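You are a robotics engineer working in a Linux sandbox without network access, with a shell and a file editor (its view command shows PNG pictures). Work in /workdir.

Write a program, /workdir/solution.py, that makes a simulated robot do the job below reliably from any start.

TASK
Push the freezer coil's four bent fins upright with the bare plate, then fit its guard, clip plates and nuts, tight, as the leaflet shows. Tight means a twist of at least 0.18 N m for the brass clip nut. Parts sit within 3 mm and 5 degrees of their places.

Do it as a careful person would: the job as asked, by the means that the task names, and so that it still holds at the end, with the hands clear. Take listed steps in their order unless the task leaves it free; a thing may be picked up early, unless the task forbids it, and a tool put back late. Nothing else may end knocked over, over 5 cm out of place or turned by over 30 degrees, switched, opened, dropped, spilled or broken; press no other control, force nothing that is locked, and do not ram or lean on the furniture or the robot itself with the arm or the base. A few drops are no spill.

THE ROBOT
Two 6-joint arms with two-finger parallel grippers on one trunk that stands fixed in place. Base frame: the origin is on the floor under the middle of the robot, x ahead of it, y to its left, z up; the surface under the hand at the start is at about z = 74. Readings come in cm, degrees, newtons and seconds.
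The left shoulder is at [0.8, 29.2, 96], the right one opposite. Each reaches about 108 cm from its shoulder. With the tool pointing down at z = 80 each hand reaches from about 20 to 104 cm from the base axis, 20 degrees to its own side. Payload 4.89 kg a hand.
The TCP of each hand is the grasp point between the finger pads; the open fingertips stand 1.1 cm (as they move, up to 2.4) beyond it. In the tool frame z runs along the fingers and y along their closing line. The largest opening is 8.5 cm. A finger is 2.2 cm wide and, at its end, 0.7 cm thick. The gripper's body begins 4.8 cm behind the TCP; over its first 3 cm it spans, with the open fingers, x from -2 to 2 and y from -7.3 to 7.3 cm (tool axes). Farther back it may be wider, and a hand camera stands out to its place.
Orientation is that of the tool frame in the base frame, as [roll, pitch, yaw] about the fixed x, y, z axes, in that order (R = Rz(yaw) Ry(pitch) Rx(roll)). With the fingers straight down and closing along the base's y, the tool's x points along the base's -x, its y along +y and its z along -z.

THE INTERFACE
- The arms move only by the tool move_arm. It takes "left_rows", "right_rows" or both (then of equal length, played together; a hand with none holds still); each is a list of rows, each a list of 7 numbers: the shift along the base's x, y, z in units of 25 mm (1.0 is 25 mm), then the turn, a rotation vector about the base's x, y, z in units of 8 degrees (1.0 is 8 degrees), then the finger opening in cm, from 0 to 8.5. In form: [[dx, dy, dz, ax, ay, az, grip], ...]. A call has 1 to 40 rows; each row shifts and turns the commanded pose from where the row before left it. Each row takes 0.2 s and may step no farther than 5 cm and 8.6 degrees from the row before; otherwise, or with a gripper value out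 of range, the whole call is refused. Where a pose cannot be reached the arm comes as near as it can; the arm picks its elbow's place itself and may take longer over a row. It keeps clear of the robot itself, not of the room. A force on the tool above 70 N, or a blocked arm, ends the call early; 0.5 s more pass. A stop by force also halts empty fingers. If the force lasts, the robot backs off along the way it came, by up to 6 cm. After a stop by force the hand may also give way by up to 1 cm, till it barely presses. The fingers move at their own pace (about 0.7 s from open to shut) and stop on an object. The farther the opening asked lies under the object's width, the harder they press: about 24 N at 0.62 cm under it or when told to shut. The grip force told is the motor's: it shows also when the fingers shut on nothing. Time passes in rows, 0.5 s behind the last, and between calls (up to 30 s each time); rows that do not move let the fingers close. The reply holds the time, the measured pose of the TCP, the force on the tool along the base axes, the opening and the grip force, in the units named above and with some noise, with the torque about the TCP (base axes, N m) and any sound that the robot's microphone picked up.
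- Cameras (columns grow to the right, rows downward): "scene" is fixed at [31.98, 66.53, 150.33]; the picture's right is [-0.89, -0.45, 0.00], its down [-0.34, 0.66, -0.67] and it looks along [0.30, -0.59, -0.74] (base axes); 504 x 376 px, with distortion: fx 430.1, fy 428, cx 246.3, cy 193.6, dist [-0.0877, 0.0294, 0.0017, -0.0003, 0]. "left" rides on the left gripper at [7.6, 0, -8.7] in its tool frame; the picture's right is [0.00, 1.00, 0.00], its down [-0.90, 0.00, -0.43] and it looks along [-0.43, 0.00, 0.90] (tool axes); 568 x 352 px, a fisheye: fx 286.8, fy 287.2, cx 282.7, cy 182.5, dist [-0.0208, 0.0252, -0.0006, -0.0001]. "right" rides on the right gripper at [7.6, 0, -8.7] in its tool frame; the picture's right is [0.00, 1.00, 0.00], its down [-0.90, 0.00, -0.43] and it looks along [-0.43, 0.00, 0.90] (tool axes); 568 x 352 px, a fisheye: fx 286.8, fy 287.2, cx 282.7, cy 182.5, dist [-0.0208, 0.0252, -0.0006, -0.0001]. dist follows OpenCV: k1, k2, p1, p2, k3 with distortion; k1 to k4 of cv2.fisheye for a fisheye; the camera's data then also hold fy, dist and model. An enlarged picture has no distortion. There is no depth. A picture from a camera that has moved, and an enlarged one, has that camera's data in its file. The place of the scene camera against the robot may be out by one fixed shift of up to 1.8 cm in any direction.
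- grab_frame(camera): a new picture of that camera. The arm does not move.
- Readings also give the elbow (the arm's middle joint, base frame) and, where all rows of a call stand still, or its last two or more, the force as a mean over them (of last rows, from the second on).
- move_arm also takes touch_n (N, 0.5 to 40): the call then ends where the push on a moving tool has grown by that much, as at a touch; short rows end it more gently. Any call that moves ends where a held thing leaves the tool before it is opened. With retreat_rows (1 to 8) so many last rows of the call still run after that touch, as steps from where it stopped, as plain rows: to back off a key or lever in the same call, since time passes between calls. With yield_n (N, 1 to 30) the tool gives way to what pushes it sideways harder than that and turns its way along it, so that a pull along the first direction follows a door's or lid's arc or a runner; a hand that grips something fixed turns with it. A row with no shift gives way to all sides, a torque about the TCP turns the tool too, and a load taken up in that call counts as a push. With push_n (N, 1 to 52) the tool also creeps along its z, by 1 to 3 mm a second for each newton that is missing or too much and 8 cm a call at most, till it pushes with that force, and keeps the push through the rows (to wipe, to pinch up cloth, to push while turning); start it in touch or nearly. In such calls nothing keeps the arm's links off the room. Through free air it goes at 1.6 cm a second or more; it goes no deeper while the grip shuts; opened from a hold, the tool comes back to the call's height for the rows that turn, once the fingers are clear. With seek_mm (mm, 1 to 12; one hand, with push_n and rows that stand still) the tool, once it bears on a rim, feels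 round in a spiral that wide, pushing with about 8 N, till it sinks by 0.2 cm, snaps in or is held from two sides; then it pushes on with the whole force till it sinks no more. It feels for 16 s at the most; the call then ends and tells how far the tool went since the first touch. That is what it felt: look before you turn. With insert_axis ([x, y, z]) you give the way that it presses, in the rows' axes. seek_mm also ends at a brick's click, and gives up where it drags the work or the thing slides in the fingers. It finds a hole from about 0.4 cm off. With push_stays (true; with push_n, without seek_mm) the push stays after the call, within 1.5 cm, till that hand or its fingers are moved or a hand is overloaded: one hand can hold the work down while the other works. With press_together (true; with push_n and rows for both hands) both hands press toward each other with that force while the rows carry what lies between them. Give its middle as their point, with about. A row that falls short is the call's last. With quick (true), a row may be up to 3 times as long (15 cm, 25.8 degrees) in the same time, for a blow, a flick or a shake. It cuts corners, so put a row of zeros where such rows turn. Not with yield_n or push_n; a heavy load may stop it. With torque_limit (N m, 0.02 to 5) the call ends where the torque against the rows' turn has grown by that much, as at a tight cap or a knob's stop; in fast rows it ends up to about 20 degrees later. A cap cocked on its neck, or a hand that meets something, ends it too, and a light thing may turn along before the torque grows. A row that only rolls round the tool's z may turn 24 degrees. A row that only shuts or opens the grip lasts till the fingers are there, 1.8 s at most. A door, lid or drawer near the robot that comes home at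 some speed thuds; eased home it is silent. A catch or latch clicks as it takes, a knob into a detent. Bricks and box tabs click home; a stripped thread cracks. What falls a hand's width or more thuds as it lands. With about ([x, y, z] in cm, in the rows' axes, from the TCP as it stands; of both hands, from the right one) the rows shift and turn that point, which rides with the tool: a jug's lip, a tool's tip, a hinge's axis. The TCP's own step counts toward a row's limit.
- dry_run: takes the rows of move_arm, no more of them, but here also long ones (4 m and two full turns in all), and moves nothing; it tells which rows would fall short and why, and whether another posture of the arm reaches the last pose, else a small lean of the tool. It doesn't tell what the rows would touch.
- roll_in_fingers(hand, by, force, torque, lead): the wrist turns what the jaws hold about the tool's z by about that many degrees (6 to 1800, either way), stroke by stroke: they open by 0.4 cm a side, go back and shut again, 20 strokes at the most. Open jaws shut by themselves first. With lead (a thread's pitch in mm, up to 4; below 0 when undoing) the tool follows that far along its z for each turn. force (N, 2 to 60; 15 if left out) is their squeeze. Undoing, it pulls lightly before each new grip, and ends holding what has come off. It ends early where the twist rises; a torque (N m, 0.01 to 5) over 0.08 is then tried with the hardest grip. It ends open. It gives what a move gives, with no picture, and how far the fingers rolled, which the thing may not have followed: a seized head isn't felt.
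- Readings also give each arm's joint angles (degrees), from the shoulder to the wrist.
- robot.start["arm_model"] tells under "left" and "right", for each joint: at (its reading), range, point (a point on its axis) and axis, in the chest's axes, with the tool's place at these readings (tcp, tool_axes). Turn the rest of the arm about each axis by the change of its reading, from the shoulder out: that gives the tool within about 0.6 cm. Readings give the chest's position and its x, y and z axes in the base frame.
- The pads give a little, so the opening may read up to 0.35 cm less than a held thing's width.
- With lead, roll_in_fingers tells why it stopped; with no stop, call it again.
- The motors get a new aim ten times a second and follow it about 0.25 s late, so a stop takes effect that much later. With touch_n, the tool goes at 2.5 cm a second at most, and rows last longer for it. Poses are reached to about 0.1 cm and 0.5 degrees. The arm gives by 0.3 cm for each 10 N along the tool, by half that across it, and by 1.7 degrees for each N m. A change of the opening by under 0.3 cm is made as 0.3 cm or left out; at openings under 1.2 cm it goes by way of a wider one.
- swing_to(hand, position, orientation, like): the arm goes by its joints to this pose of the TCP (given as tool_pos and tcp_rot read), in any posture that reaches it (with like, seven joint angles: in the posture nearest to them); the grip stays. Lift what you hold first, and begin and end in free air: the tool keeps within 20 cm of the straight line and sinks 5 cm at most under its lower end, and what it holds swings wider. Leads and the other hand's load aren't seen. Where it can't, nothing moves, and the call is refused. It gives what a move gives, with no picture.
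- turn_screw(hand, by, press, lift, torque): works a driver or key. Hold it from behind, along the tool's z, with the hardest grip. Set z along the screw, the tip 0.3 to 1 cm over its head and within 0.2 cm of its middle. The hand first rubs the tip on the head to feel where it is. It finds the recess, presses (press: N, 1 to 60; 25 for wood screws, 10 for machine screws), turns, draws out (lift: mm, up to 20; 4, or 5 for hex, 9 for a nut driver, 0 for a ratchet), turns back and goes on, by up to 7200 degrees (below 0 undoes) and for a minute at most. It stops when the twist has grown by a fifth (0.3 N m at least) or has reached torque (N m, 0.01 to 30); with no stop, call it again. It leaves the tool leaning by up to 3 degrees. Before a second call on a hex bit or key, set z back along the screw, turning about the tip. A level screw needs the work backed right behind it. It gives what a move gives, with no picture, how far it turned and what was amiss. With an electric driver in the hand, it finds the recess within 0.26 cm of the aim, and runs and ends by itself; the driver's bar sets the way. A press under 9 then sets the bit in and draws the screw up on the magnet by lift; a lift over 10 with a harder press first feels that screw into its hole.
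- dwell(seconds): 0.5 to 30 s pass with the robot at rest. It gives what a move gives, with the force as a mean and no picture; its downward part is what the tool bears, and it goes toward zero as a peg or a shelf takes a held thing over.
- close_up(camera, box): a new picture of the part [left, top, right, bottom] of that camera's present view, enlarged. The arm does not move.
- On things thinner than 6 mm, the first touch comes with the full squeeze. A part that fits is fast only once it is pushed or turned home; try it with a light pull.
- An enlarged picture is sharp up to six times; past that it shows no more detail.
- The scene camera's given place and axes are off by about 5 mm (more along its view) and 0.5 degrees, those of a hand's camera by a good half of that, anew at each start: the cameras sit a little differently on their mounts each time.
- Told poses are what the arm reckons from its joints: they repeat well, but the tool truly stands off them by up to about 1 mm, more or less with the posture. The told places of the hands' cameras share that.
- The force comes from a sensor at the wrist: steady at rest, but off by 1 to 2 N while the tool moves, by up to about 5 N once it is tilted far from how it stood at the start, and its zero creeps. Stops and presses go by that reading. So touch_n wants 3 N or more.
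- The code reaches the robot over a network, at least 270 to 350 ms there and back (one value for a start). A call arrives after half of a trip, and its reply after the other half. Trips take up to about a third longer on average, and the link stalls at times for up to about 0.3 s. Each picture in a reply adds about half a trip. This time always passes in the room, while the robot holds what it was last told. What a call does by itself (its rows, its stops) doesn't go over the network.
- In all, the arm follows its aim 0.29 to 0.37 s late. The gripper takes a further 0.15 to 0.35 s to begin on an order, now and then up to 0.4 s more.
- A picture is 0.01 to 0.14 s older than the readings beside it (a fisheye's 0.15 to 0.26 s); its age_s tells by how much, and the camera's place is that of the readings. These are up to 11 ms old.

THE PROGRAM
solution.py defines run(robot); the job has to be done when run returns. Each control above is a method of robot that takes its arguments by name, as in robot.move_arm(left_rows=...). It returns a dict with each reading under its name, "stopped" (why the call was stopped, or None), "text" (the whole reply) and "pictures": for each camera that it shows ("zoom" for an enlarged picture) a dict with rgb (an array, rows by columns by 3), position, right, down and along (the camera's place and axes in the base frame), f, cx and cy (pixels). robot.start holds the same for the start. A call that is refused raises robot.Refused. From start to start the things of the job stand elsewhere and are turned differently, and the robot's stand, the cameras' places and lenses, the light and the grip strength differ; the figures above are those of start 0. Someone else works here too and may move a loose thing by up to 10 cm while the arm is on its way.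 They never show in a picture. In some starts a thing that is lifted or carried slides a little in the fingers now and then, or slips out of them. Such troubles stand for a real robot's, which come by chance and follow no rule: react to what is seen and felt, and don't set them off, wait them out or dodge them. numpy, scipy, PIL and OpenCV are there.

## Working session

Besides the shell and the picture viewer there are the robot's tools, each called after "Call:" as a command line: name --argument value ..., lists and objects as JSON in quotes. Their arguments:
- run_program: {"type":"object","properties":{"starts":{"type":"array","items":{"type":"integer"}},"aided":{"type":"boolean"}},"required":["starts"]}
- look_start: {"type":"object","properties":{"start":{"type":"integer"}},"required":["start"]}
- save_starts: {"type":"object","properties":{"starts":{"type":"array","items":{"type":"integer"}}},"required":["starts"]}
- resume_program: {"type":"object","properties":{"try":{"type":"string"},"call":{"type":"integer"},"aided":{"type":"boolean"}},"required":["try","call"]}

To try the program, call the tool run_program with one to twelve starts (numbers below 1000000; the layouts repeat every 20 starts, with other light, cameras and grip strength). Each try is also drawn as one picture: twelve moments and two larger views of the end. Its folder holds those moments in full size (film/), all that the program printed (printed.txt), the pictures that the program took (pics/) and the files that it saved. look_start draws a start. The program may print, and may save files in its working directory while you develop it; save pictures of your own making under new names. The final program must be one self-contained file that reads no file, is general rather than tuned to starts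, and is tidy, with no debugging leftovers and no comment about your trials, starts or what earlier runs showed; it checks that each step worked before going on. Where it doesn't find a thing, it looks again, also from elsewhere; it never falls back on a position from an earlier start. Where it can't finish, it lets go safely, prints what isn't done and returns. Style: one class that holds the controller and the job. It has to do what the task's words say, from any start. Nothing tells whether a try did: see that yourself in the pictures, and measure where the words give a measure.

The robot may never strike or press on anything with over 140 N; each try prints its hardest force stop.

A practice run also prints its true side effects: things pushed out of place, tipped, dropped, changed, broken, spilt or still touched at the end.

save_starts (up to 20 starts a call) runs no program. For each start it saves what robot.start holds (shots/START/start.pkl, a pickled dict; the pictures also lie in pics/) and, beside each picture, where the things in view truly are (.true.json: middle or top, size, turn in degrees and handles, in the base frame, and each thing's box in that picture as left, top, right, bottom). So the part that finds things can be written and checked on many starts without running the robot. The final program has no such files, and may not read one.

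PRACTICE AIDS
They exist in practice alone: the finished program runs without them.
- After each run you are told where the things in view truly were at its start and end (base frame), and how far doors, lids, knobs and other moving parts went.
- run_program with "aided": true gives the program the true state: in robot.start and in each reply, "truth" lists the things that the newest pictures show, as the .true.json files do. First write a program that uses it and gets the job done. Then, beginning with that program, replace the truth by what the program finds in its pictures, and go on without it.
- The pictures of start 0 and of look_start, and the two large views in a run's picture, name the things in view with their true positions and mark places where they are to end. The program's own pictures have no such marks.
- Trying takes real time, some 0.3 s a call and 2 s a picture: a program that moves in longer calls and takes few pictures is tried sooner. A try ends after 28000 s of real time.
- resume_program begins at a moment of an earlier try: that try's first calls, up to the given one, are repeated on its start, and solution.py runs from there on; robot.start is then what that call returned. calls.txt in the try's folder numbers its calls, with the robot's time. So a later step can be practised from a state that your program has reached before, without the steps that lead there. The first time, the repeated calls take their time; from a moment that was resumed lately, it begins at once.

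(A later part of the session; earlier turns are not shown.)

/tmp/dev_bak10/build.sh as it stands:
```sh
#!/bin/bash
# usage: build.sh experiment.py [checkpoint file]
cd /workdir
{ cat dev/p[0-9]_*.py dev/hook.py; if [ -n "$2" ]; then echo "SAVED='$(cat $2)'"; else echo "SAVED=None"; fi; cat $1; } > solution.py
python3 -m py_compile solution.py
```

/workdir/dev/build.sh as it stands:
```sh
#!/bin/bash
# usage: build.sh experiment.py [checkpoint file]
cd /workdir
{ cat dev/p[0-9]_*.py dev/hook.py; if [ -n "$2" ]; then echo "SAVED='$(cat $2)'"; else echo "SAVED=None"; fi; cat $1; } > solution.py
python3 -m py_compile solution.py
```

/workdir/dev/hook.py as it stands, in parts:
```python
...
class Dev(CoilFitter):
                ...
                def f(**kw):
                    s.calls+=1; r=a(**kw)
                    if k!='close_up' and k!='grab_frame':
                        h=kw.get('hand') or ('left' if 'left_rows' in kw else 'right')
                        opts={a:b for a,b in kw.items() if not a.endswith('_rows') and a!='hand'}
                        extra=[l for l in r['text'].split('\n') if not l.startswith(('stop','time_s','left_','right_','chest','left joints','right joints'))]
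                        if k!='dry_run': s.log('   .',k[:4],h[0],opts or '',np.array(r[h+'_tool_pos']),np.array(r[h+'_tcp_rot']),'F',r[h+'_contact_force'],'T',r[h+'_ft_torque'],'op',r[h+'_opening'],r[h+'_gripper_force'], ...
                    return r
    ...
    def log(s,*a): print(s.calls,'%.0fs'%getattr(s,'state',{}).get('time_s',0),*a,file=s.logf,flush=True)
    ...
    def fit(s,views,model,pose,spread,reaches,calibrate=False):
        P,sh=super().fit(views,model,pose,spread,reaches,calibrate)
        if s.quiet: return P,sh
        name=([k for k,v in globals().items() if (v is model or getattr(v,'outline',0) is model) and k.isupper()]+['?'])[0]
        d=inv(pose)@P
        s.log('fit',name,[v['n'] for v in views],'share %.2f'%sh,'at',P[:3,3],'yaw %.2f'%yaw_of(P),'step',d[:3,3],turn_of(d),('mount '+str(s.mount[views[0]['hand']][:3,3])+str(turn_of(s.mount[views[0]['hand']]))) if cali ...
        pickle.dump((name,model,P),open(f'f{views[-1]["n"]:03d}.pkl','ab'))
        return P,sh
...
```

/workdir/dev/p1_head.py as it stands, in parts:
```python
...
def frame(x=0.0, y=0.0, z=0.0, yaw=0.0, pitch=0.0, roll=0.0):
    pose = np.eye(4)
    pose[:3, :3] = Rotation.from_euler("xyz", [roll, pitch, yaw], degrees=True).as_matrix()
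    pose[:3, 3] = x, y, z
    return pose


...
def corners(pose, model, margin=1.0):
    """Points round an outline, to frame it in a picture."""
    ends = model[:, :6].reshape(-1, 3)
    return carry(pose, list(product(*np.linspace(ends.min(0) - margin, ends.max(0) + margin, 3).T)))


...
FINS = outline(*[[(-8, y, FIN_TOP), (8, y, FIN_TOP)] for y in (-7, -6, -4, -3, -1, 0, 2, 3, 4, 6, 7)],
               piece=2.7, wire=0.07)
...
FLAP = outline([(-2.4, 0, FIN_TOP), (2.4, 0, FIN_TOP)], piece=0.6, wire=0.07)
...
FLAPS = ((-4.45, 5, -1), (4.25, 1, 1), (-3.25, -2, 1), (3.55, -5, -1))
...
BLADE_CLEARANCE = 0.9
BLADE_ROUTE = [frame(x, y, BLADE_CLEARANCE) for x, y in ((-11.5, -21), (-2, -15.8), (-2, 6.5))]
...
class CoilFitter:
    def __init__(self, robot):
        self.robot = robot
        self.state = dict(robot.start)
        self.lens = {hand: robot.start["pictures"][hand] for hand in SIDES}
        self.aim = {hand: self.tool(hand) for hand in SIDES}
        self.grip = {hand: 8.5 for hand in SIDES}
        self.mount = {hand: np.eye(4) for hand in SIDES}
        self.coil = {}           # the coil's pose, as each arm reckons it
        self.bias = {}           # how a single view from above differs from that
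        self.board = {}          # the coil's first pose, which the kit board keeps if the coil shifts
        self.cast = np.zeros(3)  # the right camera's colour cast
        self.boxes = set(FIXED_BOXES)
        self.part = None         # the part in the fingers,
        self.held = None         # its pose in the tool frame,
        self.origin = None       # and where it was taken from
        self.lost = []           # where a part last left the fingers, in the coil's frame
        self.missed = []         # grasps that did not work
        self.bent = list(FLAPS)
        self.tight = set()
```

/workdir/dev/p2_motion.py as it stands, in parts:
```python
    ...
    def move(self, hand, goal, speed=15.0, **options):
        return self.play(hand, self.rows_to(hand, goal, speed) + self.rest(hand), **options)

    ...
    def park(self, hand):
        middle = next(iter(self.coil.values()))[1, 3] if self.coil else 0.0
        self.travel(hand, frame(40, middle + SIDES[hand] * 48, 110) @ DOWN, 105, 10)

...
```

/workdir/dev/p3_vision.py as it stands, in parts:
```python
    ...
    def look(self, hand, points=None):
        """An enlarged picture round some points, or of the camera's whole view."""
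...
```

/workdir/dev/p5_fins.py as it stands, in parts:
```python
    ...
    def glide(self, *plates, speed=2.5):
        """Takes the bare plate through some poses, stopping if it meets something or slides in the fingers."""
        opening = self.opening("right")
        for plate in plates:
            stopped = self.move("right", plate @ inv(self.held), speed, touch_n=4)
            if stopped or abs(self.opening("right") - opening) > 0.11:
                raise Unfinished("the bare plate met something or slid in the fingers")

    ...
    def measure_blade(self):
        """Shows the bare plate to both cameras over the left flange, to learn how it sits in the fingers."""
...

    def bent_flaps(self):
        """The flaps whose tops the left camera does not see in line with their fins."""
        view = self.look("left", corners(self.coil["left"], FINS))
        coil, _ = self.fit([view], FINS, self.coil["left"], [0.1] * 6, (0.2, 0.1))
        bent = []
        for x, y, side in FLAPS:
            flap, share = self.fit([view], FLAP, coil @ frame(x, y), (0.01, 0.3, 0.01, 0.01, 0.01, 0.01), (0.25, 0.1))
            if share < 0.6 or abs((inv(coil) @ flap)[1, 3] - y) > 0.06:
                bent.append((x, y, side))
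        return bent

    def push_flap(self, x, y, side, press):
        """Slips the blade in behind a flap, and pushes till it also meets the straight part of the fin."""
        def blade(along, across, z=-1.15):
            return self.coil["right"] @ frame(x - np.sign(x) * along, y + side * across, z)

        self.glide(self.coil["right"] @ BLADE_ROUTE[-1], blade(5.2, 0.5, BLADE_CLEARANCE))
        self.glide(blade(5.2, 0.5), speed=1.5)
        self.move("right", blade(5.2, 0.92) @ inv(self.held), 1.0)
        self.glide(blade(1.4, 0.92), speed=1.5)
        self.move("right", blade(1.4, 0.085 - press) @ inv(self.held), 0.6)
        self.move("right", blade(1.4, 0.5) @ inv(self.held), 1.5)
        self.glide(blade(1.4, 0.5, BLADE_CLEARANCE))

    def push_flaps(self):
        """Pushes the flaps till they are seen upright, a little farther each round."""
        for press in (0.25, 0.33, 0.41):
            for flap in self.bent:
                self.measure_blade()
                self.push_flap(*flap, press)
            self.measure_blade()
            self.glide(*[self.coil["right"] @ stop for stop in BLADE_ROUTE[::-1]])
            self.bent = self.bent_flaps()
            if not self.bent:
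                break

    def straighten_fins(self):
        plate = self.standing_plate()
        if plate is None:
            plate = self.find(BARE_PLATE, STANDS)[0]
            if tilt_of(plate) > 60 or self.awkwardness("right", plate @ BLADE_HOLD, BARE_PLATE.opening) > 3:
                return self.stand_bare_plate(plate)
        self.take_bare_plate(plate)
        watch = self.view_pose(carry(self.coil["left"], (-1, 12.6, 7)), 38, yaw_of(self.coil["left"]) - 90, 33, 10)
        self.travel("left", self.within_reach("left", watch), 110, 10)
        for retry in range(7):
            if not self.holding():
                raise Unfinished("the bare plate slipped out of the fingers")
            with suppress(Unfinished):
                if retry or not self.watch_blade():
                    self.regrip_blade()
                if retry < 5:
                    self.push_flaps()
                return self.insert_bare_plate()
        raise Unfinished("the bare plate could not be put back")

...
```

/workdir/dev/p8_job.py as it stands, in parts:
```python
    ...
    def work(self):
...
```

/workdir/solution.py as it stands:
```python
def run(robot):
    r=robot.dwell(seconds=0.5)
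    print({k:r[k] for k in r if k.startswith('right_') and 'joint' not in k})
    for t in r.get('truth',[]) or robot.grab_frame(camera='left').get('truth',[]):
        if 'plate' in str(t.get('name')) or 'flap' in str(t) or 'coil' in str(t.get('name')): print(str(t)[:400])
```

View /workdir/runs/052_start648/film.png

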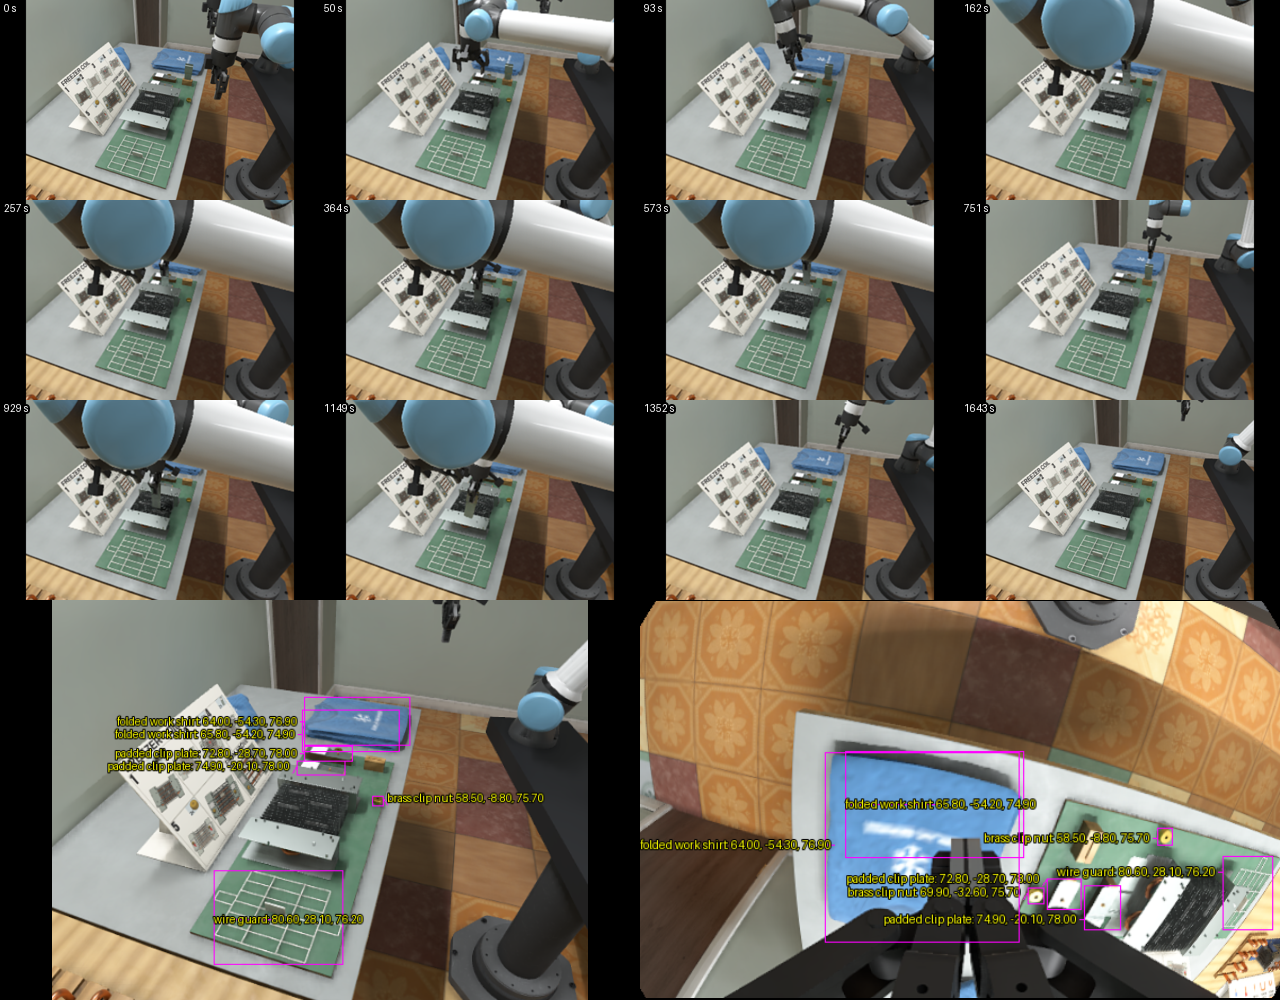

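```bash
cd /workdir; python3 - <<'E'
p='dev/p5_fins.py'; s=open(p).read()
a=s.index('    def bent_flaps'); b=s.index('    def push_flap(')
s=s[:a]+'''    def bent_flaps(self, tolerance):
        """The flaps whose tops the left camera does not see in line with their fins, and the side that each leans to."""
        view = self.look("left", corners(self.coil["left"], FINS))
        coil, _ = self.fit([view], FINS, self.coil["left"], [0.1] * 6, (0.2, 0.1))
        bent = []
        for x, y, side in FLAPS:
            flap, share = self.fit([view], FLAP, coil @ frame(x, y), (0.01, 0.3, 0.01, 0.01, 0.01, 0.01), (0.25, 0.1))
            lean = (inv(coil) @ flap)[1, 3] - y if share > 0.6 else side
            self.log("LEAN", x, y, side, round(float(lean), 3), round(share, 2))
            if abs(lean) > tolerance:
                bent.append((x, y, np.sign(lean)))
        return bent

'''+s[b:]
old=s[s.index('    def push_flaps'):s.index('    def straighten_fins')]
new='''    def push_flaps(self):
        """Pushes the flaps till they are seen upright, a little farther each round."""
        for press, tolerance in ((0.25, 0.06), (0.33, 0.075), (0.41, 0.09)):
            for flap in self.bent[self.pushed:]:
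                self.measure_blade()
                self.push_flap(*flap, press)
                self.pushed += 1
            self.measure_blade()
            self.glide(*[self.coil["right"] @ stop for stop in BLADE_ROUTE[::-1]])
            self.bent, self.pushed = self.bent_flaps(tolerance), 0
            if not self.bent:
                break

'''
s=s.replace(old,new); open(p,'w').write(s)
p='dev/p1_head.py'; s=open(p).read()
s=s.replace('''        self.bent = list(FLAPS)
''','''        self.bent = list(FLAPS)  # the flaps that have not been seen upright,
        self.pushed = 0          # and how many of them were pushed since the last look
''')
open(p,'w').write(s)
E
cat > /tmp/l5.py <<'E'

class Over(Dev):
    over=None
    def push_flap(s,x,y,side,press):
        if s.over is None: s.over=[f[:2] for f in FLAPS]
        if (x,y) not in s.over: return super().push_flap(x,y,side,press)
        s.over.remove((x,y))
        def blade(along, across, z=-1.15):
            return s.coil["right"] @ frame(x - np.sign(x) * along, y + side * across, z)
        s.glide(s.coil["right"] @ BLADE_ROUTE[-1], blade(5.2, 0.5, BLADE_CLEARANCE))
        s.glide(blade(5.2, 0.5), speed=1.5)
        s.move("right", blade(5.2, 0.92) @ inv(s.held), 1.0)
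        s.glide(blade(0, 0.92), speed=1.5)
        s.move("right", blade(0, 0.085 - 0.35) @ inv(s.held), 0.6); s.log('OVERBEND')
        s.move("right", blade(0, 0.5) @ inv(s.held), 1.5)
        s.glide(blade(0, 0.5, BLADE_CLEARANCE))
def run(robot):
    s=Over(robot); s.last=3
    try: s.work()
    except Stop: s.park('left'); s.park('right'); print('STOP')
    print(s.calls,s.state['time_s'])
E
dev/build.sh /tmp/l5.py
```

```text
(no output)
```

Call:
run_program --starts '[648,634,641]'

```text
start 648: the program ran to its end; ended at 585 s after 210 calls; force stops 0; side effects: none; picture: runs/056_start648/film.png
truly, at the start (base frame, cm): wire guard middle [80.6, 28.1, 76.2], turned -13.0 degrees; padded clip plate middle [74.9, -20.0, 78.0], turned -13.0 degrees; padded clip plate middle [72.8, -28.7, 78.0], turned -13.0 degrees; brass clip nut middle [69.9, -32.6, 75.7], turned -153.0 degrees; brass clip nut middle [58.5, -8.8, 75.7], turned 50.0 degrees; standing bare plate middle [58.8, -25.1, 82.1], turned 77.0 degrees; first bent freezer fin middle [73.7, 7.2, 80.7], turned to 22.0 degrees (shut 0.0, open 33.0); third bent freezer fin middle [73.4, 0.7, 80.7], turned to 22.0 degrees (shut 0.0, open 33.0); freezer coil middle [76.9, 1.6, 78.9], turned -103.0 degrees; second bent freezer fin middle [81.4, 1.9, 80.7], turned to 22.0 degrees (shut 0.0, open 33.0); green kit board middle [74.5, 2.2, 76.2], turned -103.0 degrees; fourth bent freezer fin middle [79.2, -4.3, 80.7], turned to 22.0 degrees (shut 0.0, open 33.0)
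truly, at the end (base frame, cm): wire guard middle [80.6, 28.1, 76.2], turned -13.0 degrees; padded clip plate middle [74.9, -20.0, 78.0], turned -13.0 degrees; padded clip plate middle [72.8, -28.7, 78.0], turned -13.0 degrees; brass clip nut middle [69.9, -32.6, 75.7], turned -153.0 degrees; brass clip nut middle [58.5, -8.8, 75.7], turned 50.0 degrees; standing bare plate middle [58.8, -25.2, 82.1], turned 77.0 degrees; folded work shirt middle [64.0, -54.3, 76.9], turned -102.0 degrees; folded work shirt middle [65.8, -54.2, 74.9], turned -105.0 degrees
truly, parts that move: first bent freezer fin turns from 0 (shut) to 33 (open) degrees: 22 at the start, -8.9 to 22 on the way, 0.2 at the end; third bent freezer fin turns from 0 (shut) to 33 (open) degrees: 22 at the start, -10.5 to 22 on the way, 0 at the end; second bent freezer fin turns from 0 (shut) to 33 (open) degrees: 22 at the start, -8.8 to 22 on the way, 0.1 at the end; fourth bent freezer fin turns from 0 (shut) to 33 (open) degrees: 22 at the start, -7 to 22 on the way, -0.1 at the end
STOP
210 585.2

start 634: the program ran to its end; ended at 510 s after 186 calls; force stops 0; side effects: none; picture: runs/056_start634/film.png
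truly, at the start (base frame, cm): wire guard middle [81.9, 31.8, 76.2], turned -171.0 degrees; padded clip plate middle [75.1, -25.7, 78.0], turned -11.0 degrees; padded clip plate middle [73.4, -34.5, 78.0], turned -11.0 degrees; brass clip nut middle [59.8, -8.9, 75.7], turned 24.0 degrees; brass clip nut middle [54.7, -21.7, 75.2], turned 95.0 degrees; standing bare plate middle [59.3, -31.5, 82.1], turned 79.0 degrees; first bent freezer fin middle [72.8, 1.4, 80.7], turned to 22.0 degrees (shut 0.0, open 33.0); folded work shirt middle [65.7, -60.4, 76.9], turned -100.0 degrees; third bent freezer fin middle [72.8, -5.1, 80.7], turned to 22.0 degrees (shut 0.0, open 33.0); folded work shirt middle [67.5, -60.3, 74.9], turned -102.0 degrees; freezer coil middle [76.3, -4.0, 78.9], turned -101.0 degrees; second bent freezer fin middle [80.7, -3.5, 80.7], turned to 22.0 degrees (shut 0.0, open 33.0); green kit board middle [73.8, -3.5, 76.2], turned -101.0 degrees; fourth bent freezer fin middle [78.7, -9.9, 80.7], turned to 22.0 degrees (shut 0.0, open 33.0)
truly, at the end (base frame, cm): wire guard middle [81.9, 31.8, 76.2], turned -171.0 degrees; padded clip plate middle [75.1, -25.7, 78.0], turned -11.0 degrees; padded clip plate middle [73.4, -34.5, 78.0], turned -11.0 degrees; brass clip nut middle [59.8, -8.9, 75.7], turned 24.0 degrees; brass clip nut middle [54.7, -21.7, 75.2], turned 94.0 degrees; standing bare plate middle [59.3, -31.5, 82.1], turned 79.0 degrees; folded work shirt middle [65.7, -60.4, 76.9], turned -100.0 degrees; folded work shirt middle [67.5, -60.3, 74.9], turned -102.0 degrees
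truly, parts that move: first bent freezer fin turns from 0 (shut) to 33 (open) degrees: 22 at the start, -1.8 to 22 on the way, -1.8 at the end; third bent freezer fin turns from 0 (shut) to 33 (open) degrees: 22 at the start, -5.3 to 22 on the way, 0.1 at the end; second bent freezer fin turns from 0 (shut) to 33 (open) degrees: 22 at the start, -2.4 to 22 on the way, 0.2 at the end; fourth bent freezer fin turns from 0 (shut) to 33 (open) degrees: 22 at the start, -1.2 to 22 on the way, -1.2 at the end
STOP
186 510.1

start 641: the program ran to its end; ended at 475 s after 178 calls; force stops 0; side effects: none; picture: runs/056_start641/film.png
truly, at the start (base frame, cm): wire guard middle [65.0, 36.2, 76.2], turned -155.0 degrees; padded clip plate middle [75.4, -18.7, 78.0], turned 10.0 degrees; padded clip plate middle [76.9, -27.6, 78.0], turned 10.0 degrees; brass clip nut middle [83.5, -31.1, 75.7], turned 137.0 degrees; brass clip nut middle [58.0, -26.4, 75.7], turned 5.0 degrees; standing bare plate middle [62.6, -29.8, 82.1], turned 100.0 degrees; first bent freezer fin middle [63.5, 5.8, 80.7], turned to 22.0 degrees (shut 0.0, open 33.0); third bent freezer fin middle [65.8, -0.3, 80.7], turned to 22.0 degrees (shut 0.0, open 33.0); second bent freezer fin middle [72.7, 4.0, 80.7], turned to 22.0 degrees (shut 0.0, open 33.0); freezer coil middle [68.7, 2.0, 78.9], turned -80.0 degrees; fourth bent freezer fin middle [73.1, -2.6, 80.7], turned to 22.0 degrees (shut 0.0, open 33.0); green kit board middle [66.2, 1.5, 76.2], turned -80.0 degrees; folded work shirt middle [79.0, -54.5, 76.9], turned -79.0 degrees
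truly, at the end (base frame, cm): wire guard middle [65.0, 36.2, 76.2], turned -155.0 degrees; padded clip plate middle [75.4, -18.7, 78.0], turned 10.0 degrees; padded clip plate middle [76.9, -27.6, 78.0], turned 10.0 degrees; brass clip nut middle [83.5, -31.1, 75.7], turned 137.0 degrees; brass clip nut middle [58.0, -26.4, 75.7], turned 5.0 degrees; standing bare plate middle [62.6, -29.7, 82.1], turned 100.0 degrees
truly, parts that move: first bent freezer fin turns from 0 (shut) to 33 (open) degrees: 22 at the start, -1.6 to 22 on the way, -1.6 at the end; third bent freezer fin turns from 0 (shut) to 33 (open) degrees: 22 at the start, -11.7 to 22 on the way, 0.5 at the end; second bent freezer fin turns from 0 (shut) to 33 (open) degrees: 22 at the start, -2.2 to 22 on the way, -2.2 at the end; fourth bent freezer fin turns from 0 (shut) to 33 (open) degrees: 22 at the start, -1.6 to 22 on the way, -1.6 at the end
STOP
178 474.9
```

```bash
cd /workdir; for s in 648 634 641; do echo == $s; grep -E "LEAN|REGRIP|MISHAP" runs/056_start$s/log.txt; done; grep -B1 OVERBEND runs/056_start648/log.txt | cut -c1-170
```

```text
== 648
127 343s LEAN -4.45 5 -1 0.261 1.0
127 343s LEAN 4.25 1 1 -0.219 1.0
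127 343s LEAN -3.25 -2 1 -0.251 1.0
127 343s LEAN 3.55 -5 -1 0.216 1.0
187 528s LEAN -4.45 5 -1 -0.003 1.0
187 528s LEAN 4.25 1 1 0.001 1.0
187 528s LEAN -3.25 -2 1 0.001 1.0
187 528s LEAN 3.55 -5 -1 0.012 1.0
== 634
127 339s LEAN -4.45 5 -1 0.049 1.0
127 339s LEAN 4.25 1 1 -0.066 1.0
127 339s LEAN -3.25 -2 1 -0.135 1.0
127 339s LEAN 3.55 -5 -1 0.042 1.0
163 454s LEAN -4.45 5 -1 0.05 1.0
163 454s LEAN 4.25 1 1 0.005 1.0
163 454s LEAN -3.25 -2 1 0.008 1.0
163 454s LEAN 3.55 -5 -1 0.043 1.0
== 641
127 332s LEAN -4.45 5 -1 0.045 1.0
127 332s LEAN 4.25 1 1 -0.059 1.0
127 332s LEAN -3.25 -2 1 -0.272 1.0
127 332s LEAN 3.55 -5 -1 0.045 1.0
151 413s LEAN -4.45 5 -1 0.046 1.0
151 413s LEAN 4.25 1 1 -0.06 1.0
151 413s LEAN -3.25 -2 1 0.014 1.0
151 413s LEAN 3.55 -5 -1 0.046 1.0
80 193s    . move r  [73.94  8.17 91.77] [179.7   0.1 166.8] F [-0.5, -2.9, -1.1] T [-0.29, 0.0, -0.04] op 0.21 34.2  
80 197s OVERBEND
--
92 227s    . move r  [81.25  1.82 91.69] [178.3  -0.3 166.5] F [1.1, 3.4, -0.1] T [0.32, -0.05, 0.04] op 0.21 34.8  
92 230s OVERBEND
--
104 263s    . move r  [73.23  0.55 91.77] [178.   -0.3 166.6] F [0.7, 3.2, 0.0] T [0.22, 0.0, -0.01] op 0.15 34.2  
104 267s OVERBEND
--
116 301s    . move r  [79.32 -3.62 91.77] [178.8  -0.3 166.5] F [-0.7, -2.7, -0.1] T [-0.28, -0.07, 0.02] op 0.21 34.7  
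116 305s OVERBEND
```

```bash
cd /workdir; python3 dev/final.py; python3 -m py_compile solution.py; diff /tmp/final_052.py solution.py; cp solution.py /tmp/final_057.py; rm -rf /tmp/dev_bak11; cp -r dev /tmp/dev_bak11; grep -n "log\b\|open(" solution.py | head; df -h /workdir | tail -1
```

```text
lines 1366 longest 121 over 120: [928]
unused ['__init__']
260c260,261
<         self.bent = list(FLAPS)
---
>         self.bent = list(FLAPS)  # the flaps that have not been seen upright,
>         self.pushed = 0          # and how many of them were pushed since the last look
926,927c927,928
<     def bent_flaps(self):
<         """The flaps whose tops the left camera does not see in line with their fins."""
---
>     def bent_flaps(self, tolerance):
>         """The flaps whose tops the left camera does not see in line with their fins, and the side that each leans to."""
933,934c934,936
<             if share < 0.6 or abs((inv(coil) @ flap)[1, 3] - y) > 0.06:
<                 bent.append((x, y, side))
---
>             lean = (inv(coil) @ flap)[1, 3] - y if share > 0.6 else side
>             if abs(lean) > tolerance:
>                 bent.append((x, y, np.sign(lean)))
952,953c954,955
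<         for press in (0.25, 0.33, 0.41):
<             for flap in self.bent:
---
>         for press, tolerance in ((0.25, 0.06), (0.33, 0.075), (0.41, 0.09)):
>             for flap in self.bent[self.pushed:]:
955a958
>                 self.pushed += 1
958c961
<             self.bent = self.bent_flaps()
---
>             self.bent, self.pushed = self.bent_flaps(tolerance), 0
533:        image = cv2.GaussianBlur(np.log(image + 25), (0, 0), max(0.8, wire / 2))
876:        grey = cv2.GaussianBlur(np.log(view["rgb"] + 25), (0, 0), 1.2)
1104:        tints = np.log(colours[(colours.min(1) > 40) & (colours.max(1) < 220)] + 10)
1121:        red, green, blue = (np.log(image + 10) - self.cast).transpose(2, 0, 1)
/dev/vda        252G  9.6G   72G  12% /
```

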